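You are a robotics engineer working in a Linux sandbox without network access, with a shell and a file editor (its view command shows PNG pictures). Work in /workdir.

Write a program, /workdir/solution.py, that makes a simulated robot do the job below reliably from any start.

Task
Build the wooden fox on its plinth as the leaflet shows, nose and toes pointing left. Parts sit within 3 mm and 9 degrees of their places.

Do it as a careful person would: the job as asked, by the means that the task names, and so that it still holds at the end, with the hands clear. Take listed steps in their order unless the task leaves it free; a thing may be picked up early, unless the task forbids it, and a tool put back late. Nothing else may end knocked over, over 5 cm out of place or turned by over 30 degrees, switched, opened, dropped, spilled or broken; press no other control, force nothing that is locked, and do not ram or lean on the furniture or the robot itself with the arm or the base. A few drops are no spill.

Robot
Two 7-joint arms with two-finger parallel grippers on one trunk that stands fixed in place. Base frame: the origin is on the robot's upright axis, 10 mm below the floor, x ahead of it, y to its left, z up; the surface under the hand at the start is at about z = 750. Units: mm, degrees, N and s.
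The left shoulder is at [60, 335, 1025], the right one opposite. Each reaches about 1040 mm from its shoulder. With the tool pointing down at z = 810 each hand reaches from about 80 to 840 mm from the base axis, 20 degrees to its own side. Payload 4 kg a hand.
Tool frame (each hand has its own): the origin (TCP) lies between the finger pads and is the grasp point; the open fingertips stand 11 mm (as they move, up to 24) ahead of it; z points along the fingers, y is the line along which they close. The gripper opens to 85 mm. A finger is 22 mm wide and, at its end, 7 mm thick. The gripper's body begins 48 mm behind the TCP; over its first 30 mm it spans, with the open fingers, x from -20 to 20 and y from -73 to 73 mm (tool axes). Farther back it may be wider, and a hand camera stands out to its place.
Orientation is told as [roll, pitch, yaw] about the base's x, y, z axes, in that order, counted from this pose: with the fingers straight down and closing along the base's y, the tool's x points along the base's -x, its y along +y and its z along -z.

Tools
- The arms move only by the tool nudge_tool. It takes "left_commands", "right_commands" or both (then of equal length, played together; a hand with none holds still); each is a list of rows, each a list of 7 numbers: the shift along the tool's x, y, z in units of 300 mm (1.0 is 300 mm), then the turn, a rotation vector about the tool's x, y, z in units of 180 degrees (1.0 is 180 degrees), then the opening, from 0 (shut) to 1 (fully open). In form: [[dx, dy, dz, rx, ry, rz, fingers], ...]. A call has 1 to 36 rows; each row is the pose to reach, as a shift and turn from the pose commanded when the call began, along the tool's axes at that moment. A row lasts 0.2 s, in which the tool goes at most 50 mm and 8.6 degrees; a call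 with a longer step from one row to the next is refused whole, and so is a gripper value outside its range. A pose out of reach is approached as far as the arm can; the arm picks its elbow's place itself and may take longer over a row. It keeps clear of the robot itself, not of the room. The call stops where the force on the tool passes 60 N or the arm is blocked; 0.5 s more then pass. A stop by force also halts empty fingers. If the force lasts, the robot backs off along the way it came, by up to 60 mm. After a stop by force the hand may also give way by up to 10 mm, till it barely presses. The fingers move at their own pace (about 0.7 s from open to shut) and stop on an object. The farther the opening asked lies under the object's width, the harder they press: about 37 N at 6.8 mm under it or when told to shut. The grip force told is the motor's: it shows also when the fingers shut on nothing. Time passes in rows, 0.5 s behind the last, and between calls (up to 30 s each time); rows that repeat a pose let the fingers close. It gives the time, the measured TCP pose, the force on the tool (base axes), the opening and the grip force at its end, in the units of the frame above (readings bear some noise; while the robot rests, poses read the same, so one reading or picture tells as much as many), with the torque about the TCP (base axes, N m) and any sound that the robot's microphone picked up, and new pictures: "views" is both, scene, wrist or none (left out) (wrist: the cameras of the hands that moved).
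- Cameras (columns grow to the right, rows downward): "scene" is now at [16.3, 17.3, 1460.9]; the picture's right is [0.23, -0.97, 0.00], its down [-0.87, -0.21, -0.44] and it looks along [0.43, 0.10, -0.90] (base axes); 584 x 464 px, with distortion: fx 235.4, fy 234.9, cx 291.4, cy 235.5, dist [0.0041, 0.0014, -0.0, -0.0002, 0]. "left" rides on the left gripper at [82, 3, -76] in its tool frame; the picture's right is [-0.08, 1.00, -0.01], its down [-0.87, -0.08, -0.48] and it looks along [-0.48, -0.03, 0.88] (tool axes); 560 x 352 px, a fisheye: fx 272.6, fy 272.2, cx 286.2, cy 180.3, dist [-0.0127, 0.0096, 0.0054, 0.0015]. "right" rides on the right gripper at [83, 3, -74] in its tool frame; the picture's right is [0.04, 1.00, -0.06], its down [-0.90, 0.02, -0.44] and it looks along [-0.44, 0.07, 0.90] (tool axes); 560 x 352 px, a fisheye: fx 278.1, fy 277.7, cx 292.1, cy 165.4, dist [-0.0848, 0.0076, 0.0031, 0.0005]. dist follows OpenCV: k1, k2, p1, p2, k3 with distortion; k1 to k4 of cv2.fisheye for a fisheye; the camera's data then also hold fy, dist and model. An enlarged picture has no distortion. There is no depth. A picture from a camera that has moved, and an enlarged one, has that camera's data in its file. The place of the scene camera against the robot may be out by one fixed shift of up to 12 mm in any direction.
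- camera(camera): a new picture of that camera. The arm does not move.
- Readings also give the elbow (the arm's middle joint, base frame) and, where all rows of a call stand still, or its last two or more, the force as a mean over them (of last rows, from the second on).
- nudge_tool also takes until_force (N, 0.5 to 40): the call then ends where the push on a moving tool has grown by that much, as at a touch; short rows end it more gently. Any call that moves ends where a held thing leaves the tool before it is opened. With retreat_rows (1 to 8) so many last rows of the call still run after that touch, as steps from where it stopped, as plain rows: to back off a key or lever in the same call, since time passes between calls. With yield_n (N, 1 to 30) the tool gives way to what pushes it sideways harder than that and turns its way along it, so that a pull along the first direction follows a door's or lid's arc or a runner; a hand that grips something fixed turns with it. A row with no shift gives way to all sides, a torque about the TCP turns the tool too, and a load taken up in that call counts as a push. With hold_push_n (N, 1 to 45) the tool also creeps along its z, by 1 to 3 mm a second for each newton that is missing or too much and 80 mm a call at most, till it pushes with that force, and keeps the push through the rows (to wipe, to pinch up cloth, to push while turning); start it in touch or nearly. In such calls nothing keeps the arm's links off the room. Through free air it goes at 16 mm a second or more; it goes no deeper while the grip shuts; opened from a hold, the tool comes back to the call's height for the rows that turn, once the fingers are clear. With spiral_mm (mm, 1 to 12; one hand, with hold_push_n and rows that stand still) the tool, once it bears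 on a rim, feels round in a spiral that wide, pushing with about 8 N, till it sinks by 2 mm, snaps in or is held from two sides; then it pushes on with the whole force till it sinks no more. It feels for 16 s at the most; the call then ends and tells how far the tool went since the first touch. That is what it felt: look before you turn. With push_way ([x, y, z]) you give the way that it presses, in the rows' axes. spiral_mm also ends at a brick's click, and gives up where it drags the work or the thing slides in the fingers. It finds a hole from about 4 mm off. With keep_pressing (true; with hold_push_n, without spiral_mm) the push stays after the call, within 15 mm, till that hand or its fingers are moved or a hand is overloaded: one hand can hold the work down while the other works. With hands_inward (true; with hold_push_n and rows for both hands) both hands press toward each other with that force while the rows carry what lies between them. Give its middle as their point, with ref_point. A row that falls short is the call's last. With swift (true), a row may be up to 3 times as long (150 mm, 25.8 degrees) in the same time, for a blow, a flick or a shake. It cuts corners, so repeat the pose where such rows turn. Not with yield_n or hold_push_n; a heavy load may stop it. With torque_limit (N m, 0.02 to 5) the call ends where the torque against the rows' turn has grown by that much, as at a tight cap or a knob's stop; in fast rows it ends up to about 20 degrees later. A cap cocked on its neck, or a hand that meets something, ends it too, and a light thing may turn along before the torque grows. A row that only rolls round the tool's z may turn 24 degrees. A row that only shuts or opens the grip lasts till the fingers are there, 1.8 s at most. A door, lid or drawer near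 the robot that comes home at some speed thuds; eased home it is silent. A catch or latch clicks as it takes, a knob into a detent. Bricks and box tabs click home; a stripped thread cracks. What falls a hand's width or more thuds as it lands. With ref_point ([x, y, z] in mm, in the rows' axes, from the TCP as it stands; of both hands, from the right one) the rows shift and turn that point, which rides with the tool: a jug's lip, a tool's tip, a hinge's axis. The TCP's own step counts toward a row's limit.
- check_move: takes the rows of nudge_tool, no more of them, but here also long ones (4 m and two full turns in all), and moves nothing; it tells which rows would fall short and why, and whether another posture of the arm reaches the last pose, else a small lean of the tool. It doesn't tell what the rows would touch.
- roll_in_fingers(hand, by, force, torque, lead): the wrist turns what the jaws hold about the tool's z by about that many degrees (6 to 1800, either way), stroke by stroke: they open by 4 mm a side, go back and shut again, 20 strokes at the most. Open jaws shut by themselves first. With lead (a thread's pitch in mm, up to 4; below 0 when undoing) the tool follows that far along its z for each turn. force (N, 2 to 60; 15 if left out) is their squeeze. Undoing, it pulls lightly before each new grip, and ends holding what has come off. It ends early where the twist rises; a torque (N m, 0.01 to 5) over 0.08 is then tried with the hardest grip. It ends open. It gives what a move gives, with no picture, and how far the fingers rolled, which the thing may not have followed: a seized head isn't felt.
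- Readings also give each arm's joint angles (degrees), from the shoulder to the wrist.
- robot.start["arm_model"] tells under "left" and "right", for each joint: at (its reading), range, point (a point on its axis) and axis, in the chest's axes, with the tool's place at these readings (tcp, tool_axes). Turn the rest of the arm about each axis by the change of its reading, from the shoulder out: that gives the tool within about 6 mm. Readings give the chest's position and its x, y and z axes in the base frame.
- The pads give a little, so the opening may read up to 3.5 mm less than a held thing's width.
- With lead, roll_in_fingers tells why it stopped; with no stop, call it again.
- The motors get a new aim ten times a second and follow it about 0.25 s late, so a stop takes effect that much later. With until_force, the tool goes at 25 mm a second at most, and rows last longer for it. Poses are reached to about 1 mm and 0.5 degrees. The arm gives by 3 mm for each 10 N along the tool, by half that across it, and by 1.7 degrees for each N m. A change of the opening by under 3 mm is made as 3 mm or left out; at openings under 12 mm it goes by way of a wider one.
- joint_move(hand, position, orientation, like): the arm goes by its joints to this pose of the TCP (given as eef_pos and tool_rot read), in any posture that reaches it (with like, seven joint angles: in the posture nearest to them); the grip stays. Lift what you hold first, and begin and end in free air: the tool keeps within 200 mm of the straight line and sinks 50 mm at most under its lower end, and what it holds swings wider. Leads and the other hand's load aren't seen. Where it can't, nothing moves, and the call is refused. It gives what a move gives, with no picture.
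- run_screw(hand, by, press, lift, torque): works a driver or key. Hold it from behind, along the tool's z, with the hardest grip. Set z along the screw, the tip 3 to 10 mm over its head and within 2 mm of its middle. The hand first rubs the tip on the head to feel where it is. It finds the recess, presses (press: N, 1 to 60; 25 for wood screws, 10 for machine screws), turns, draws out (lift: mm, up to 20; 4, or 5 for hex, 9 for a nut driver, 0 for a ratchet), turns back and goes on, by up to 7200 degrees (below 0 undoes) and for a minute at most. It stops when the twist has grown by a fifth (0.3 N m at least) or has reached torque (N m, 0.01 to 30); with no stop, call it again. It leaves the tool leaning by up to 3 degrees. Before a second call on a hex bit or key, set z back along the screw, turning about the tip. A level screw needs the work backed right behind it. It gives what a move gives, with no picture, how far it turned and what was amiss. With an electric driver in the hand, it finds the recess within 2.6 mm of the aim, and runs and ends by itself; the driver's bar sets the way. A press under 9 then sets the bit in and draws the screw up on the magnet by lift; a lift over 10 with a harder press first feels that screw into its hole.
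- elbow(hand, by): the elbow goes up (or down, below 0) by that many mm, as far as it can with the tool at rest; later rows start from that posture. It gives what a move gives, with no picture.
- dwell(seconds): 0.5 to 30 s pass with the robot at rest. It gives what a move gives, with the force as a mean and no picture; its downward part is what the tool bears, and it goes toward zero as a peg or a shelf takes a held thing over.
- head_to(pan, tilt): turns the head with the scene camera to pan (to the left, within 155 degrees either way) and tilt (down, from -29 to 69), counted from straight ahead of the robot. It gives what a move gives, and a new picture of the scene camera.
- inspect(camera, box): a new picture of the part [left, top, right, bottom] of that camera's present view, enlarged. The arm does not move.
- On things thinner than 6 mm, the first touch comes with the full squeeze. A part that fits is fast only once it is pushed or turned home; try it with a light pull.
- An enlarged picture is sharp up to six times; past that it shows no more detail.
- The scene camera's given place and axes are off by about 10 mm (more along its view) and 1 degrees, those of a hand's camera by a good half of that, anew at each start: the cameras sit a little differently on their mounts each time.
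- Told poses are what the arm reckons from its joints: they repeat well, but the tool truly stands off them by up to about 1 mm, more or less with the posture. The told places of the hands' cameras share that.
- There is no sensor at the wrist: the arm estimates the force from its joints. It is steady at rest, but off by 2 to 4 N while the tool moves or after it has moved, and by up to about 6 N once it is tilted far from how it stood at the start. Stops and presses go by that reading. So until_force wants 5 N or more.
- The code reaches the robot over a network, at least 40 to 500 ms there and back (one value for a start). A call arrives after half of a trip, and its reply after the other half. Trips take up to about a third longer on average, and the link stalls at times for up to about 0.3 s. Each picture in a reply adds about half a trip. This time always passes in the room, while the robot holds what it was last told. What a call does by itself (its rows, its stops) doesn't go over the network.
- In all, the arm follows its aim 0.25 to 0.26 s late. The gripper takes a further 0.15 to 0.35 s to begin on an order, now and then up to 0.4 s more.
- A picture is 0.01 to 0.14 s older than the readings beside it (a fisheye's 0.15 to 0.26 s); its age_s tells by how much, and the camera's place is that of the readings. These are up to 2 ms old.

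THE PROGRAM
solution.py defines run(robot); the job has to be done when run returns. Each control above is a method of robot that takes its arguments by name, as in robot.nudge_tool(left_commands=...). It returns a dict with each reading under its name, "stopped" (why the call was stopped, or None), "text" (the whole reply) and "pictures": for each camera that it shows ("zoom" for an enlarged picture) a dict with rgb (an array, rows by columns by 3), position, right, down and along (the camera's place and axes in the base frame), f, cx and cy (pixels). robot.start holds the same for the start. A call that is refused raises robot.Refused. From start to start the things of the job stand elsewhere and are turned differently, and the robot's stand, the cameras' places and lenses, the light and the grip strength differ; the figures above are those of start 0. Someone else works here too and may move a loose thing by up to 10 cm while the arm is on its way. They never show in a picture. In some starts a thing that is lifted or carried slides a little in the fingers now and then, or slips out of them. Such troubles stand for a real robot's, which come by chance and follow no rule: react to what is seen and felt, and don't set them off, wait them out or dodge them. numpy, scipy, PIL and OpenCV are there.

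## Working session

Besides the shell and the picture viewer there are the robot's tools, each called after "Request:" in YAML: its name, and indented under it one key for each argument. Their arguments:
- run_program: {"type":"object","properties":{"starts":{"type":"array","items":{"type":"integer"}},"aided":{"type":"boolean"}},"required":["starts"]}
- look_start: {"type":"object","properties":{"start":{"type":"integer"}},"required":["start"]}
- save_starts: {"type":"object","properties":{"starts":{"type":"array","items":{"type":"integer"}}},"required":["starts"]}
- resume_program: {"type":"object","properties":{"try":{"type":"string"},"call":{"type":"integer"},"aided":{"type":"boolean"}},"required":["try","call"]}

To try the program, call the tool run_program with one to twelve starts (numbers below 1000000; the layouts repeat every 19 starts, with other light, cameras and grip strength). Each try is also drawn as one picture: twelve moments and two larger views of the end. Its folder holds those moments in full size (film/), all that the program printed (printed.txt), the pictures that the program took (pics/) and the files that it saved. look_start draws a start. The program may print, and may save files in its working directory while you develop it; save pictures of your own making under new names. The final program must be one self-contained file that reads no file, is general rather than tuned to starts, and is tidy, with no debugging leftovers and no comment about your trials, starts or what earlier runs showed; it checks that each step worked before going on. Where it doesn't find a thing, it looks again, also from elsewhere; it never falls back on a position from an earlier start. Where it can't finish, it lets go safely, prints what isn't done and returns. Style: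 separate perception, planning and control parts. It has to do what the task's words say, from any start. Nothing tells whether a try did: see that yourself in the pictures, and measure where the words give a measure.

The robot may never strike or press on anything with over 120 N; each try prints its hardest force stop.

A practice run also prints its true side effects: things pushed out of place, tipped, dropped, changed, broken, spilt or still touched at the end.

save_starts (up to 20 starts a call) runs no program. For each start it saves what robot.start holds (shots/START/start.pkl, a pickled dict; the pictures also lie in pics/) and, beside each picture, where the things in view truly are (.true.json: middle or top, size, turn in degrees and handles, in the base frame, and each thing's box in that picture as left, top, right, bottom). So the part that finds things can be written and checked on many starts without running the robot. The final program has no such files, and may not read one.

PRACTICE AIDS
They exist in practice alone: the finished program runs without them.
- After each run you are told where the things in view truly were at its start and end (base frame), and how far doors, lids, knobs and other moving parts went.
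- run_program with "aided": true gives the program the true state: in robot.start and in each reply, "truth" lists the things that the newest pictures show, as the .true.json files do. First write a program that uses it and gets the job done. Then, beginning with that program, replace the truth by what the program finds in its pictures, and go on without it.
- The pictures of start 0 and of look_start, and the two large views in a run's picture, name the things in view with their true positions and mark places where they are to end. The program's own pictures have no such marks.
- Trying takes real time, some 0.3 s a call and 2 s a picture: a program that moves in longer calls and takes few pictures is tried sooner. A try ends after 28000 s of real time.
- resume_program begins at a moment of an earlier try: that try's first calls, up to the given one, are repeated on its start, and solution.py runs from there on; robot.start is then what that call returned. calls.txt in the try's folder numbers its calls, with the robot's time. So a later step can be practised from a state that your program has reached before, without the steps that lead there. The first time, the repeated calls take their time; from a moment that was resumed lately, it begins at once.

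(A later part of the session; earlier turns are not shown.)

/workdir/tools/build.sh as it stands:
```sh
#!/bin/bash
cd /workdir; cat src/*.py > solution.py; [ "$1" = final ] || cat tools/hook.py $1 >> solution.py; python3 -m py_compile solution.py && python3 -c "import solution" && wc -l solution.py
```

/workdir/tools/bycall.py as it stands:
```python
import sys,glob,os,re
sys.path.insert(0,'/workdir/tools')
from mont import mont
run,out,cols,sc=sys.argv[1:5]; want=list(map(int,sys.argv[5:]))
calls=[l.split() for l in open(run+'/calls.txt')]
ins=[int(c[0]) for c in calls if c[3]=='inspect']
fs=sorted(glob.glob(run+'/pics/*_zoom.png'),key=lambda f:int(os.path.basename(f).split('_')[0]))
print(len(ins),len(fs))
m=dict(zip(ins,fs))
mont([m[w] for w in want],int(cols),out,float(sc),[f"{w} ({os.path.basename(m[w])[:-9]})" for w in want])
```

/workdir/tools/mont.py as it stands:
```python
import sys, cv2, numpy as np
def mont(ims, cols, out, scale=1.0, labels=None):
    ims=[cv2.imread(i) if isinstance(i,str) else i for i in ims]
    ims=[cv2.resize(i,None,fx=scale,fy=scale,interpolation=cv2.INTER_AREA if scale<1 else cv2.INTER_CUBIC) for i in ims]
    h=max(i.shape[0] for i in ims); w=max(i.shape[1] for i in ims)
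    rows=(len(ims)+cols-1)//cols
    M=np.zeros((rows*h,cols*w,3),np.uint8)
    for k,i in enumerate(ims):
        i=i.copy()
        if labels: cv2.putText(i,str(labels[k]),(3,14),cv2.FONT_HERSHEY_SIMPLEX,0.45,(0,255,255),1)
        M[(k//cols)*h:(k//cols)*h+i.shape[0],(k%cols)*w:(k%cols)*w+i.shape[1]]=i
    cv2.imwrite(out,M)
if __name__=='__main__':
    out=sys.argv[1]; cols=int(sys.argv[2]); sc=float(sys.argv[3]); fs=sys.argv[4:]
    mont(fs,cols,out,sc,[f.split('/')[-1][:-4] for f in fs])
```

```bash
cd /workdir && awk '/#601\]/,/#622\]/' runs/039_start970001/out.txt | cut -c1-260; python3 tools/bycall.py runs/039_start970001 tmp/a.png 4 0.55 $(awk '$4=="inspect" && $1>=605 && $1<=624 {print $1}' runs/039_start970001/calls.txt)
```

```text
[1032 1034 #601]  parts left neck@[614.6 429.9 742.6] yaw 5.3 tilt 0.1 m0.81 p0.97 s1.00
[1032 1037 #601]  plan ('left', 'foreleg@[627.9 394.2 761.1] yaw -65.7 tilt 84.7 m0.59 p0.84 s0.55', ([ 12., 14., 19., 37., 97., 105.]), (35.5), 50, ([475., -4., 761., -13., -90., -64.]))
[1036 1038 #602]  elbow left [323.9, 430.9, 1337.0] -> [323.9, 432.0, 1336.0]
[1040 1041 #604]  elbow left [330.9, 445.9, 1325.0] -> [334.1, 417.9, 1331.9]
[1040 1042 #605]  parts left neck@[614.5 430.1 742.3] yaw 5.3 tilt 0.1 m0.87 p0.95 s1.00
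[1040 1043 #605]  plan ('left', 'neck@[614.5 430.1 742.3] yaw 5.3 tilt 0.1 m0.87 p0.95 s1.00', ([ -3., 0., 25., 0., 0., 180.]), (34.5), 48, None)
[1043 1044 #606]  elbow left [334.1, 417.9, 1331.9] -> [334.1, 417.9, 1331.9]
[1048 1047 #609]  locate neck@[614.7 429.5 742.3] yaw 5.1 tilt 0.1 m0.86 p0.99 s0.88 miss [ 0.06 -0.58 0.02 0.02 -0. -0.18]
[1051 1050 #610]  feel STOP [-0.13 -0.23 4.21] F [-0.2, 1.8, 2.0] q [-6 51 7 81 -8 49 11]
[1052 1054 #611]  fingers 48.5 49.1 0.3 F [0.3, 1.6, 1.3]
[1053 1056 #612] TROUBLE the fingers did not get round the neck
[1053 1056 #612] STEP neck (-10, 0)
[1053 1056 #612]  plan ('left', 'neck@[614.5 430.1 742.3] yaw 5.3 tilt 0.1 m0.87 p0.95 s1.00', ([ -3., 0., 25., 0., 0., 180.]), (34.5), 48, None)
[1056 1059 #614]  parts left neck@[614.4 429.6 742.2] yaw 5.1 tilt 0.1 m0.83 p0.97 s1.00
[1056 1060 #614]  plan ('left', 'neck@[614.4 429.6 742.2] yaw 5.1 tilt 0.1 m0.83 p0.97 s1.00', ([ 1., 0., 25., 0., 0., 180.]), (34.5), 48, None)
[1060 1062 #616]  locate neck@[614.5 429.9 742.2] yaw 5.1 tilt 0.1 m0.84 p0.99 s0.88 miss [ 0.13 0.31 0.06 0.01 -0.01 -0.02]
[1063 1065 #617]  feel [0.95 0.8 2.12] F [1.3, 2.0, 3.4] q [-7 52 7 80 -7 49 11]
[1064 1069 #618]  fingers 0 34.3 37.0 F [2.1, 0.7, 2.1]
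[1067 1073 #619]  stopped: stopped in row 7 (left hand): the held thing left the tool; the commanded pose is now the measured one
[1067 1073 #619]  FOLLOW left stopped in row 7 (left hand): the held thing left the tool; [-0.48 -0.33 0.16] [605.7 283.2 837.6] [ 2 44 -4 81 4 55 32] [1.0, 0.2, -0.2] 
[1067 1073 #619] TROUBLE the left arm did not get through: stopped in row 7 (left hand): the held thing left the tool; the commanded pose is now the measured one
[1067 1073 #619] STEP neck (-10, 0)
[1068 1075 #620]  fingers 0.0 0.0 29.3 F [1.4, 0.1, 0.6]
[1072 1079 #623]  parts left neck@[594.2 340.2 763.4] yaw 18.9 tilt 63.4 m0.76 p0.89 s1.00; ear@[451.7 319. 751.2] yaw 176.6 tilt 0.0 m0.65 p0.79 s0.70
[1077 1082 #625]  parts scene head@[ 504.7 -289.6 751.3] yaw 112.6 tilt 0.1 m0.78 p0.95 s0.51; tip@[ 600.5 -314. 751.4] yaw 166.6 tilt 0.0 m0.69 p0.94 s0.62; ear@[ 438.4 -322.4 751.2] yaw 103.6 tilt 0.1 m0.81 p0.79 s1.00
[1077 1084 #626]  parts scene head@[ 505.1 -289.9 750.8] yaw 112.4 tilt 0.1 m0.74 p0.92 s1.00; tip@[ 600.6 -314. 751.4] yaw 166.5 tilt 0.0 m0.79 p0.93 s1.00
[1077 1086 #627]  parts scene head@[ 505.1 -289.9 750.8] yaw 112.5 tilt 0.0 m0.73 p0.91 s1.00; tail@[ 577.5 -172.7 750.9] yaw -145.5 tilt 0.3 m0.78 p0.86 s1.00; tip@[ 600.6 -313.9 751.4] yaw 167.0 tilt 0.0 m0.72 p0.94 s1.00; ear@[ 438.5 -322.3 751.2] yaw -75.8
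[1077 1088 #628]  parts scene head@[ 505. -290. 750.8] yaw 112.5 tilt 0.1 m0.75 p0.93 s0.88; tail@[ 577.6 -172.7 750.8] yaw -145.5 tilt 0.3 m0.82 p0.88 s1.00; tip@[ 600.6 -314. 751.4] yaw 166.9 tilt 0.0 m0.78 p0.92 s1.00
[1077 1090 #629]  parts scene tail@[ 577.2 -172.8 751.2] yaw -145.8 tilt 0.2 m0.82 p0.88 s0.76
[1077 1093 #630]  parts scene 
[1077 1095 #631]  parts scene neck@[592.9 337.1 763.8] yaw 18.9 tilt 63.3 m0.73 p0.90 s1.00; ear@[451.6 315.8 751.2] yaw -2.7 tilt 0.1 m0.72 p0.78 s1.00
[1077 1096 #632]  parts scene neck@[593.1 337.2 763.7] yaw 18.9 tilt 63.2 m0.74 p0.91 s1.00
[1077 1098 #633]  parts scene neck@[592.8 336.9 763.9] yaw 18.8 tilt 63.3 m0.72 p0.89 s0.99; ear@[451.6 315.6 751.2] yaw 177.2 tilt 0.1 m0.74 p0.77 s1.00
[1077 1099 #634]  parts scene neck@[592.9 337.1 763.8] yaw 18.9 tilt 63.3 m0.73 p0.90 s1.00
[1077 1099 #634] SURVEY 9 ['ear', 'ear', 'ear', 'foreleg', 'head', 'neck', 'tail', 'tip', 'tip']
[1077 1099 #634] REVIEW
[1093 1103 #636]  locate plinth@[590.9 52.3 751.2] yaw -94.0 tilt 0.0 m0.64 p0.95 s1.00 miss [ 0.06 -0.09 -0.18 0.02 -0.03 0.12]
[1093 1104 #636]  locate None miss None
[1097 1106 #638]  locate back@[589.6 11.8 843.5] yaw -94.2 tilt 0.0 m0.81 p1.00 s1.00 miss [ 0.08 -0.37 0.12 -0.37 -0.14 -0.12]
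[1097 1106 #638]  BUILT back [ 0.37 1.43 0.22 0.01 0.03 -0.11]
[1097 1107 #638]  plan ('left', 'neck@[594.2 340.2 763.4] yaw 18.9 tilt 63.4 m0.76 p0.89 s1.00', ([12., -0., 23., 0., 78., -0.]), (34.5), 48, ([466., 11., 754., 9., -10., 80.]))
[1103 1110 #640]  elbow left [366.9, 377.1, 1308.0] -> [334.1, 303.8, 1343.1]
[1108 1112 #642]  elbow left [357.1, 462.0, 1292.0] -> [340.8, 342.0, 1338.0]
[1111 1114 #644]  elbow left [346.0, 380.9, 1328.9] -> [346.0, 380.9, 1328.9]
[1111 1115 #645]  parts left neck@[595.2 339.8 763.5] yaw 18.6 tilt 63.2 m0.82 p0.96 s1.00
[1111 1115 #645]  plan ('left', 'neck@[595.2 339.8 763.5] yaw 18.6 tilt 63.2 m0.82 p0.96 s1.00', ([10., 0., 23., -0., 63., 0.]), (34.5), 48, ([466., 9., 751., 0., 0., 80.]))
[1114 1117 #646]  elbow left [346.0, 380.9, 1328.9] -> [346.0, 380.9, 1328.9]
[1117 1118 #648]  elbow left [346.0, 376.1, 1330.1] -> [346.0, 376.1, 1330.1]
[1117 1119 #649]  locate neck@[595.4 339.6 763.6] yaw 18.5 tilt 63.2 m0.89 p0.97 s1.00 miss [ 0.2 -0.19 0. -0.04 0.01 -0.03]
[1120 1121 #650]  feel [-0.45 0.15 -0.27] F [0.7, 0.6, -0.7] q [ -8 47 -12 90 13 45 152]
[1122 1125 #651]  fingers 0 34.3 36.6 F [0.8, 0.6, -0.3]
[1123 1129 #652]  elbow left [360.9, 378.0, 1315.2] -> [360.9, 378.0, 1315.2]
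[1129 1136 #654]  elbow left [327.1, 355.2, 1348.9] -> [319.0, 326.9, 1355.9]
[1132 1139 #656]  elbow left [328.0, 357.9, 1348.0] -> [322.1, 328.1, 1353.9]
[1134 1142 #658]  elbow left [355.1, 363.1, 1322.9] -> [352.0, 327.0, 1327.8]
[1138 1146 #660]  elbow left [424.1, 341.0, 1236.1] -> [424.1, 341.0, 1236.1]
[1138 1147 #661]  locate neck@[464.9 9. 776.3] yaw 79.9 tilt 1.0 m0.90 p0.98 s0.94 miss [ 0.02 0.51 -0.22 0.04 1.05 0.01]
[1140 1150 #662]  feel [-0.24 -0.17 1.39] F [1.1, 1.5, -0.3] q [ 0 63 -8 102 -72 58 160]
[1142 1153 #663]  fingers 48.3 48.4 0.0 F [2.7, 1.6, -2.1]
[1143 1154 #664] STEP neck (-10, 0)
[1143 1154 #664]  plan ('left', 'neck@[465.3 8.5 751.2] yaw 79.8 tilt 0.1 m0.00 p0.00 s0.00', ([-3., 0., 25., 0., 0., 0.]), (34.5), 48, None)
[1154 1162 #669]  parts left neck@[465.5 8.9 750.7] yaw 79.8 tilt 0.0 m0.72 p1.00 s1.00
[1154 1162 #669]  plan ('left', 'neck@[465.5 8.9 750.7] yaw 79.8 tilt 0.0 m0.72 p1.00 s1.00', ([-3., 0., 25., 0., 0., 0.]), (34.5), 48, None)
[1161 1166 #672]  elbow left [146.1, -11.2, 1256.0] -> [220.1, 90.3, 1331.8]
[1163 1168 #674]  parts left neck@[465.6 8.8 751.3] yaw 79.9 tilt 0.1 m0.88 p0.98 s1.00
[1163 1168 #674]  plan ('left', 'neck@[465.6 8.8 751.3] yaw 79.9 tilt 0.1 m0.88 p0.98 s1.00', ([-3., 0., 25., 0., 0., 0.]), (34.5), 48, None)
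[1170 1171 #677]  elbow left [299.0, 192.9, 1342.1] -> [274.0, 165.0, 1347.0]
[1173 1173 #679]  elbow left [324.0, 199.0, 1325.2] -> [305.8, 178.0, 1330.0]
[1173 1174 #680]  locate neck@[465.8 8.7 751.1] yaw 79.8 tilt 0.1 m0.93 p0.97 s1.00 miss [-0.01 -0.2 -0.21 -0.04 0.03 -0.09]
[1176 1176 #681]  feel [ 0.21 -0.02 -0.3 ] F [0.6, 0.5, 0.6] q [33 47 -9 90 9 44 54]
[1178 1179 #682]  fingers 0 34.3 36.8 F [0.4, 0.6, 1.1]
[1184 1188 #685]  elbow left [222.0, 39.0, 1283.0] -> [267.9, 140.0, 1336.9]
[1187 1193 #687]  elbow left [255.2, 61.0, 1283.0] -> [282.9, 126.1, 1317.9]
[1191 1199 #689]  elbow left [280.0, 56.0, 1256.0] -> [310.0, 133.9, 1301.0]
[1191 1200 #690]  locate plinth@[591.3 51.8 751.4] yaw -94.1 tilt 0.0 m0.61 p0.96 s0.68 miss [ 0.53 0.35 0.08 0.03 -0.02 -0.02]
[1191 1201 #690]  locate back@[589.6 11.9 843.8] yaw -94.2 tilt 0.2 m0.70 p0.96 s0.60 miss [-0.08 0. 0.32 0.12 0.06 -0.05]
[1191 1203 #691]  locate chest@[592.4 52.1 820. ] yaw -93.9 tilt 0.5 m0.90 p0.97 s0.72 miss [ 0.04 -0.29 0.03 -0.01 0.07 0.09]
[1191 1204 #692]  locate neck@[588.6 20. 873.9] yaw -93.9 tilt 0.3 m0.85 p1.00 s1.00 miss [-0.03 -0.24 -0.09 -0.02 0.26 -0.01]
[1199 1213 #695]  feel [0.27 0.54 4.53] F [-0.6, 1.7, 6.7] q [ 36 48 20 68 -17 66 -101]
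[1200 1217 #696]  PUSH True [ 0.28 0.32 -0.47] [0.5, 0.7, 2.7] lead [0.18 4. 0. ]
[1200 1218 #697]  locate neck@[593.6 61.5 842.8] yaw -93.9 tilt 0.1 m0.85 p0.99 s0.95 miss [ 0.13 0.01 0.21 -0.01 0.08 0. ]
[1202 1223 #698]  fingers 41.3 41.1 0.0 F [1.7, 0.6, 0.5]
[1204 1224 #700]  locate neck@[593.2 61.5 843. ] yaw -93.9 tilt 0.1 m0.95 p1.00 s1.00 miss [ 0.04 -0.4 0.26 -0.16 0.07 -0.04]
[1204 1224 #700]  BUILT neck [ 0.3 1.54 -0.21 -0.07 0.07 0.14]
[1204 1224 #700] STEP head (-14, 0)
[1204 1224 #700]  plan ('right', 'head@[ 502.4 -291. 751.3] yaw 112.4 tilt 0.2 m0.79 p0.97 s1.00', ([ 0., 0., 25., 0., 0., 0.]), (49.8), 64, None)
[1213 1230 #704]  parts right head@[ 503. -290.8 751.3] yaw 112.3 tilt 0.1 m0.81 p0.96 s1.00; tip@[ 598.6 -314.9 751.8] yaw 167.2 tilt 0.2 m0.77 p0.99 s0.53; ear@[ 436. -323.6 751.1] yaw -75.0 tilt 0.1 m0.86 p0.90 s1.00
[1213 1230 #704]  plan ('right', 'head@[ 503. -290.8 751.3] yaw 112.3 tilt 0.1 m0.81 p0.96 s1.00', ([ 0., 0., 25., 0., 0., 0.]), (49.8), 64, None)
[1217 1233 #706]  locate head@[ 503.3 -290.5 751.3] yaw 112.4 tilt 0.2 m0.88 p0.93 s1.00 miss [ 0.11 -0.35 0.06 0.05 0.13 0.03]
[1220 1235 #707]  feel [-0.18 -0.36 0.07] F [-0.3, 1.0, 1.0] q [ 17 41 18 106 -20 36 -55]
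[1222 1240 #708]  fingers 0 49.7 37.2 F [-0.6, 1.2, 1.2]
[1230 1250 #713]  elbow right [368.1, -219.0, 1289.2] -> [356.9, -205.0, 1295.0]
[1230 1252 #714]  locate plinth@[590.8 52.5 751.4] yaw -94.1 tilt 0.0 m0.72 p0.97 s0.76 miss [-0.16 -0.28 0.02 0.04 0.01 0. ]
[1230 1252 #714]  locate neck@[592.4 61.6 842.8] yaw -93.9 tilt 0.4 m0.92 p1.00 s1.00 miss [-0.02 -0.83 -0.21 0.24 0.32 0.01]
[1230 1253 #715]  locate neck@[592.3 61.5 842.8] yaw -93.9 tilt 0.1 m0.93 p1.00 s1.00 miss [ 0.05 -0.9 -0.21 0.04 0.06 0. ]
[1230 1255 #716]  locate head@[585.7 -3.5 891.2] yaw -94.1 tilt 1.7 m0.72 p0.97 s1.00 miss [ 0.17 -0.18 0.18 -0.02 -1.43 -0.07]
[1237 1261 #719]  feel [0.22 1.28 4.41] F [-1.5, 1.2, 6.3] q [ 30 58 -20 44 16 79 43]
[1238 1264 #720]  PUSH True [ 1.03 -0.21 -0.09] [-0.8, 1.1, 2.4] lead [0. 0. 0.]
[1238 1266 #721]  locate head@[593.1 65.2 865.8] yaw -94.1 tilt 0.5 m0.74 p0.97 s0.94 miss [-0.05 -0.64 0.05 -0.04 -0.58 -0.05]
[1240 1271 #722]  fingers 56.7 56.7 0.0 F [0.0, 0.9, 1.4]
[1241 1272 #724]  locate head@[592.9 64.8 865.8] yaw -94.2 tilt 0.3 m0.81 p0.98 s1.00 miss [ 0.41 -0.19 0.01 -0.01 0.68 -0.07]
[1241 1272 #724]  BUILT head [ 0.86 0.99 -0.44 -0.15 0.23 -0.14]
[1241 1272 #724] STEP ear (-15, 13)
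[1241 1277 #724]  plan ('right', 'ear@[564.1 105.4 763. ] yaw 57.5 tilt 90.0 m0.59 p0.84 s0.55', ([ 19., 7., 15., -81., 47., -47.]), (30.4), 44, ([474., 10., 759., 16., -89., 16.]))
[1252 1282 #726]  elbow right [398.9, -178.1, 1222.9] -> [343.0, -124.0, 1258.1]
[1254 1284 #728]  parts right 
[1254 1284 #728]  plan ('left', 'ear@[451.7 319. 751.2] yaw 176.6 tilt 0.0 m0.65 p0.79 s0.70', ([-0., -4., 26., 8., -8., 90.]), (15.3), 29, None)
[1262 1289 #731]  parts left ear@[452.8 318.6 751.1] yaw 176.8 tilt 0.0 m0.76 p0.90 s1.00
[1262 1289 #731]  plan ('left', 'ear@[452.8 318.6 751.1] yaw 176.8 tilt 0.0 m0.76 p0.90 s1.00', ([-0., -4., 26., 8., -8., 90.]), (15.3), 29, None)
[1265 1291 #733]  locate ear@[453. 318.4 751.6] yaw 176.6 tilt 0.1 m0.90 p0.96 s1.00 miss [-0.23 0.24 0.46 0.11 -0.05 -0.12]
[1268 1293 #734]  feel [ 0.19 0.55 -0.35] F [1.8, 0.2, 0.1] q [ 0 37 10 116 -30 33 -53]
[1270 1294 #735]  fingers 0 15.1 36.5 F [1.9, 0.2, 0.1]
[1275 1300 #739]  elbow left [293.0, 335.0, 1375.1] -> [293.1, 333.9, 1375.0]
[1278 1303 #741]  elbow left [289.9, 338.9, 1377.0] -> [279.0, 307.1, 1383.0]
[1281 1305 #743]  elbow left [292.9, 320.0, 1375.0] -> [282.9, 297.1, 1380.0]
[1284 1308 #745]  elbow left [319.0, 306.9, 1356.1] -> [309.0, 290.9, 1362.0]
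[1286 1311 #747]  elbow left [350.9, 296.9, 1327.0] -> [328.0, 264.0, 1342.0]
[1290 1314 #749]  elbow left [352.0, 273.9, 1322.9] -> [319.9, 224.0, 1338.0]
[1290 1316 #750]  locate plinth@[591. 52.7 751.3] yaw -94.1 tilt 0.0 m0.46 p0.92 s1.00 miss [-0.37 -0.1 -0.08 -0.01 -0. -0.05]
[1290 1316 #750]  locate head@[593.9 65.2 865.9] yaw -94.2 tilt 0.2 m0.81 p0.95 s1.00 miss [-0.44 0.91 0.14 0.05 -0.39 -0.01]
[1290 1318 #751]  locate head@[593.7 65.1 865.9] yaw -94.2 tilt 0.2 m0.85 p0.95 s1.00 miss [-0.36 0.76 0.12 -0.01 -0.08 -0.01]
[1290 1319 #752]  locate ear@[637.3 63.4 917.7] yaw -94.1 tilt 0.2 m0.74 p0.93 s1.00 miss [-0.12 -0.01 -0.14 0.01 0.04 -0.02]
[1297 1326 #755]  feel [ 0.42 -0.06 4.65] F [-0.2, 1.0, 7.8] q [ 24 39 -7 75 11 57 150]
[1298 1329 #756]  PUSH True [-0.09 0.02 -0.15] [1.0, -0.1, 2.4] lead [0. 0. 0.]
[1298 1331 #757]  locate ear@[606.3 64.9 892.6] yaw -94.1 tilt 0.1 m0.79 p0.96 s0.90 miss [ 0. 0.03 0.06 -0.12 0.02 -0.01]
[1300 1338 #758]  fingers 22.1 22.4 0.4 F [0.9, 0.8, 0.1]
[1301 1341 #760]  locate ear@[606. 64.9 892.8] yaw -94.1 tilt 0.1 m0.85 p0.98 s1.00 miss [ 0.02 -0.3 0.16 -0.13 0.03 0.04]
[1301 1341 #760]  BUILT ear [ 0.77 1.58 -0.26 -0.05 -0.04 -0.01]
[1301 1341 #760] STEP ear (-15, -13)
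[1301 1341 #760]  plan ('right', 'ear@[ 436. -323.6 751.1] yaw -75.0 tilt 0.1 m0.86 p0.90 s1.00', ([ 0., 4., 26., -8., -8., -90.]), (15.3), 29, None)
[1313 1348 #766]  parts right ear@[ 436.1 -323.3 751.2] yaw -75.2 tilt 0.0 m0.80 p0.94 s1.00
[1313 1348 #766]  plan ('right', 'ear@[ 436.1 -323.3 751.2] yaw -75.2 tilt 0.0 m0.80 p0.94 s1.00', ([ 0., 4., 26., -8., -8., -90.]), (15.3), 29, None)
[1316 1350 #768]  locate ear@[ 436.2 -323.1 751.8] yaw -75.1 tilt 0.1 m0.84 p0.98 s1.00 miss [-0.12 0.09 0.54 -0.04 -0.02 0.11]
[1319 1351 #769]  feel [-0.37 -0.03 0.05] F [-1.1, 1.8, 0.8] q [ 26 43 34 110 -28 46 39]
[1321 1354 #770]  fingers 0 15.1 36.4 F [-1.1, 1.8, 0.8]
[1327 1364 #773]  locate plinth@[590.9 52.6 751.2] yaw -94.1 tilt 0.0 m0.61 p0.94 s1.00 miss [-0.24 -0.16 -0.11 0.02 -0. -0.02]
[1327 1364 #773]  locate ear@[605.6 65.2 893. ] yaw -94.1 tilt 0.7 m0.74 p0.91 s1.00 miss [-0.23 -0.43 0.25 0.73 0.2 -0.05]
[1327 1366 #774]  locate head@[593.1 65.3 865.9] yaw -94.1 tilt 0.1 m0.82 p0.95 s0.83 miss [-0.13 -0.57 0.03 0.11 -0.12 0.1 ]
[1327 1367 #775]  locate ear@[546.5 70.2 918.2] yaw -94.0 tilt 0.2 m0.78 p0.97 s1.00 miss [-0.32 -0.1 0.12 -0.05 -0.01 -0. ]
[1334 1375 #778]  feel [-0.12 0.37 5.14] F [-1.8, 1.8, 9.0] q [ 39 67 35 20 -38 105 -33]
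[1335 1379 #779]  PUSH True [0.22 0.39 0.24] [-0.7, 1.7, 4.9] lead [0. 0. 0.]
[1335 1380 #780]  locate ear@[581.2 67.6 893. ] yaw -94.3 tilt 0.3 m0.75 p0.90 s0.73 miss [-0.38 0.04 0. 0.1 -0.02 -0. ]
[1337 1387 #781]  fingers 22.1 22.4 0.1 F [-0.7, 2.6, 1.8]
[1339 1390 #783]  locate ear@[581.1 67.1 893.1] yaw -94.3 tilt 0.3 m0.84 p0.95 s0.94 miss [ 0.48 -0.09 0.11 -0.56 -0.17 0.01]
[1339 1390 #783]  BUILT ear [ 0.34 1.44 0.06 -0.26 -0.09 -0.23]
[1339 1390 #783] STEP tail (90, 0)
[1339 1391 #783]  plan ('right', 'tail@[ 575.5 -173.7 751.1] yaw -145.0 tilt 0.2 m0.86 p0.94 s1.00', ([ 6., 0., 34., 0., 0., 0.]), (32.5), 47, None)
[1344 1395 #785]  parts right tail@[ 575.8 -173.4 750.9] yaw -145.2 tilt 0.1 m0.88 p0.96 s1.00
[1344 1395 #785]  plan ('right', 'tail@[ 575.8 -173.4 750.9] yaw -145.2 tilt 0.1 m0.88 p0.96 s1.00', ([ 6., 0., 34., 0., 0., 0.]), (32.5), 47, None)
[1348 1397 #787]  locate tail@[ 575.4 -173.3 751.3] yaw -145.2 tilt 0.1 m0.87 p0.98 s1.00 miss [ 0.3 -0.32 0.39 -0.01 0.04 -0.02]
[1351 1399 #788]  feel [ 0.15 -0. -0.81] F [-1.0, 0.9, 1.5] q [ 34 50 30 88 -29 51 41]
[1353 1402 #789]  fingers 0 32.5 36.7 F [-1.0, 1.2, 1.5]
[1357 1408 #792]  locate plinth@[590.8 52.5 751.5] yaw -94.1 tilt 0.0 m0.70 p0.98 s0.39 miss [-0.1 -0.28 0.13 0.05 0. 0.01]
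[1357 1408 #792]  locate None miss None
[1357 1410 #793]  locate haunch@[586. -24.8 820.1] yaw -94.4 tilt 0.3 m0.92 p0.98 s0.71 miss [-0.19 -0.9 0.09 -0.01 0.11 -0.15]
[1357 1411 #794]  locate tail@[581.9 -76.4 867.9] yaw -94.0 tilt 0.3 m0.78 p0.98 s0.98 miss [-0.06 -0.33 -0.01 0.05 0.29 0.07]
[1363 1417 #797]  feel [ 0.36 -0.39 4.85] F [-2.9, -0.7, 9.0] q [ 39 49 21 65 -16 69 68]
[1364 1421 #798]  PUSH True [ 0.33 -0.21 -0.15] [-1.7, 0.4, 3.9] lead [-0.4 -3.98 0. ]
[1364 1422 #799]  locate tail@[585.4 -34.2 842.9] yaw -94.1 tilt 0.2 m0.72 p0.99 s0.89 miss [-0.28 -0.52 -0.08 0.07 0.31 0.03]
[1367 1427 #800]  fingers 39.5 39.5 0.0 F [-0.9, 0.8, 1.9]
[1368 1428 #802]  locate tail@[585.1 -34.1 842.8] yaw -94.0 tilt 0.4 m0.83 p0.99 s0.90 miss [-0.12 -0.37 -0.08 -0.02 0.25 0.08]
[1368 1428 #802]  BUILT tail [ 0.52 0.19 -0.43 -0.05 0.42 0.09]
[1368 1428 #802] STEP tip (100, 0)
[1368 1429 #802]  plan ('right', 'tip@[ 598.6 -314.9 751.8] yaw 167.2 tilt 0.2 m0.77 p0.99 s0.53', ([ 1., 0., 23., 0., 0., 0.]), (30.4), 44, None)
[1374 1431 #805]  elbow right [304.0, -188.0, 1337.0] -> [304.1, -235.0, 1354.1]
[1375 1433 #807]  parts right tip@[ 598.7 -314.6 751.9] yaw 166.8 tilt 0.1 m0.81 p0.99 s1.00
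[1375 1434 #807]  plan ('right', 'tip@[ 598.7 -314.6 751.9] yaw 166.8 tilt 0.1 m0.81 p0.99 s1.00', ([ 1., 0., 23., 0., 0., 0.]), (30.4), 44, None)
[1379 1436 #809]  locate tip@[ 598.7 -314.5 751.9] yaw 166.7 tilt 0.1 m0.82 p0.99 s1.00 miss [-0.03 -0.06 -0.08 -0. -0.08 -0.13]
[1382 1438 #810]  feel [ 0.21 -0.29 0.01] F [0.2, 1.8, 1.6] q [ 16 50 24 87 -25 49 5]
[1384 1441 #811]  fingers 25.4 30.4 18.7 F [-0.5, -0.3, 3.6]
[1390 1451 #815]  locate plinth@[590.4 52.7 751.4] yaw -93.9 tilt 0.0 m0.54 p0.99 s0.43 miss [-0.34 -0.64 0.06 0. 0. 0.16]
[1390 1451 #815]  locate tail@[585. -33.9 842.8] yaw -94.0 tilt 0.4 m0.68 p0.99 s0.92 miss [-0.15 -0.07 -0. -0.02 -0.01 0.02]
[1390 1453 #816]  locate tail@[585.1 -33.8 842.9] yaw -94.1 tilt 0.5 m0.64 p0.98 s1.00 miss [-0.29 0.01 0.07 0.02 0.04 -0.1 ]
[1390 1454 #817]  locate tip@[581. -82. 905.8] yaw -94.2 tilt 0.4 m0.83 p0.96 s1.00 miss [-0.21 -0.34 -0.13 0.02 0.31 0.02]
[1397 1462 #820]  feel [0.34 0.17 5.03] F [-2.5, 0.0, 8.6] q [30 46 3 64 -2 71 59]
[1398 1466 #821]  PUSH True [0.59 0.41 0.03] [-1.1, 1.1, 3.5] lead [0. 0. 0.]
[1398 1468 #822]  locate tip@[585. -43.5 881.5] yaw -94.2 tilt 0.3 m0.85 p0.96 s0.99 miss [ 0.15 -0.34 0.4 0.02 0.35 0.03]
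[1400 1473 #823]  fingers 37.4 37.7 0.2 F [-0.7, 1.1, 1.7]
[1401 1474 #825]  locate tip@[584.9 -43.3 881.5] yaw -93.9 tilt 0.2 m0.85 p1.00 s1.00 miss [-0.09 -0.18 -0.03 -0.09 -0.15 0.25]
[1401 1474 #825]  BUILT tip [ 0.18 0.65 -0.04 0.03 0.17 0.16]
[1401 1474 #825] REVIEW
[1410 1481 #828]  locate plinth@[591.1 52.6 751.2] yaw -94.0 tilt 0.0 m0.50 p0.89 s1.00 miss [-0.21 0.03 -0.19 -0.01 -0. 0.04]
[1410 1482 #828]  locate None miss None
[1416 1486 #830]  locate back@[589.8 11.9 843.6] yaw -94.4 tilt 0.2 m0.86 p0.99 s1.00 miss [-0.14 0.25 0.12 -0.22 -0.01 -0.19]
[1416 1486 #830]  BUILT back [ 0.24 1.68 0.34 -0.21 0.02 -0.3 ]
[1418 1488 #832]  locate ear@[606.2 65. 892.8] yaw -94.2 tilt 0.3 m0.84 p0.97 s1.00 miss [-0.1 0.21 0.06 -0.19 -0.13 -0.11]
[1418 1488 #832]  BUILT ear [ 0.68 1.78 -0.2 -0.23 -0.17 -0.12]
[1421 1490 #834]  locate ear@[581.8 66.7 893.1] yaw -94.3 tilt 0.5 m0.88 p0.98 s1.00 miss [ 0.4 0.77 0.04 -0.11 -0.23 0.01]
[1421 1490 #834]  BUILT ear [ 0.74 2.21 0.1 -0.38 -0.32 -0.21]
[1424 1492 #836]  locate tip@[585.7 -43.1 881.9] yaw -94.1 tilt 0.2 m0.87 p1.00 s1.00 miss [-0.26 0.83 0.42 -0.21 -0.3 -0.22]
[1424 1492 #836]  BUILT tip [-0.08 1.48 0.39 -0.18 -0.13 -0.06]
[1429 1495 #839] END
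244 244
```

View /workdir/tmp/a.png

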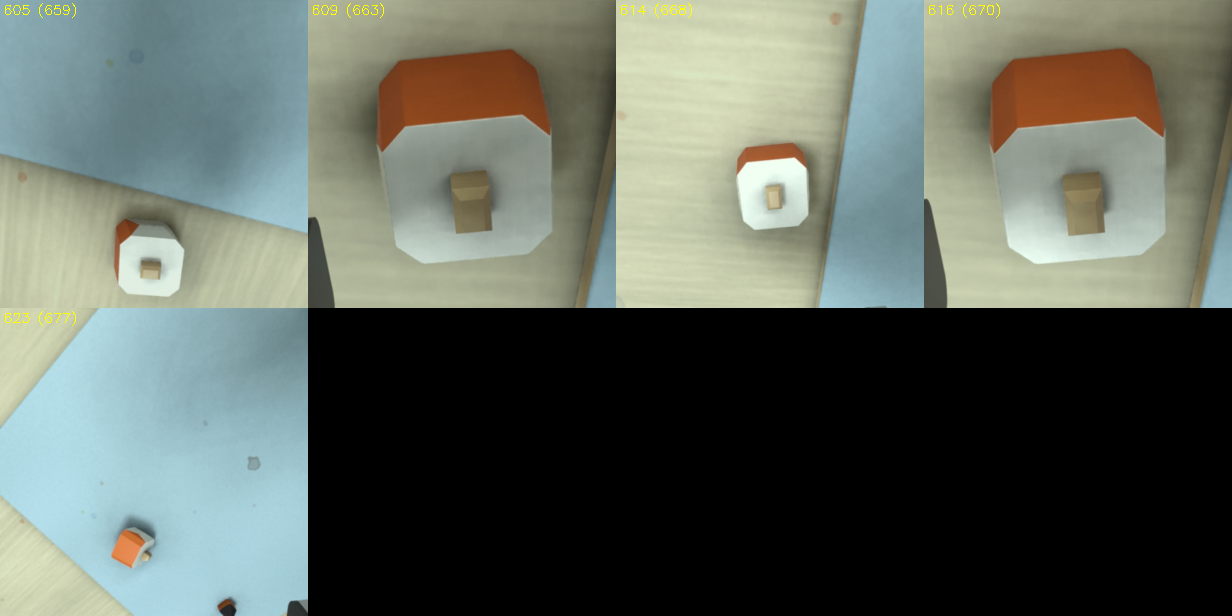

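```bash
cd /workdir && tools/build.sh final && grep -c "dev hook" solution.py; awk 'length>120' solution.py; cp solution.py keep/solution_040.py; diff keep/solution_037.py solution.py
```

```text
2087 solution.py
0
1337a1338
>     NEAR = 110
1395c1396
<     def moving(self, thing, rests, takers, last_resort=False):
---
>     def moving(self, thing, rests, takers, away_from=None, last_resort=False):
1400c1401
<         best_spots, all_spots = self._free_spots(thing, takers, 50)[:10], self._free_spots(thing, takers, 20)
---
>         best_spots, all_spots = (self._free_spots(thing, takers, away_from, spacing) for spacing in (50, 20))
1413c1414
<             for most, spots, margin in ((12, best_spots, 6), (4, all_spots, 6), (4, all_spots, 2.5)):
---
>             for most, spots, margin in ((12, best_spots[:10], 6), (4, all_spots, 6), (4, all_spots, 2.5)):
1420c1421
<     def _free_spots(self, thing, takers, spacing):
---
>     def _free_spots(self, thing, takers, away_from, spacing):
1431a1433,1434
>         if away_from:
>             handy &= norm((spots - away_from.centre)[:, :2], axis=1) > self.NEAR + 10
1478c1481
<         neighbours = sorted((other for other in self.world.loose if 0 < norm(other.centre - thing.centre) < 110),
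---
>         neighbours = sorted((other for other in self.world.loose if 0 < norm(other.centre - thing.centre) < self.NEAR),
1481c1484
<             plan = plan or self.moving(other, [other.rest], self.arms)
---
>             plan = plan or self.moving(other, [other.rest], self.arms, away_from=thing)
1847c1850
<         world, found, arm = self.world, [], None
---
>         world, found, examined, arm = self.world, [], [], None
1851c1854
<             things = sorted(world.candidates(step), key=lambda thing: thing not in found)
---
>             things = sorted(world.candidates(step), key=lambda thing: (thing not in found, thing not in examined))
1852a1856,1858
>             # Nothing is cleared away for a part that has not been seen from close by.
>             if plan and plan.thing not in things and things[-1] not in examined:
>                 plan = None
1866a1873
>             examined += found
```

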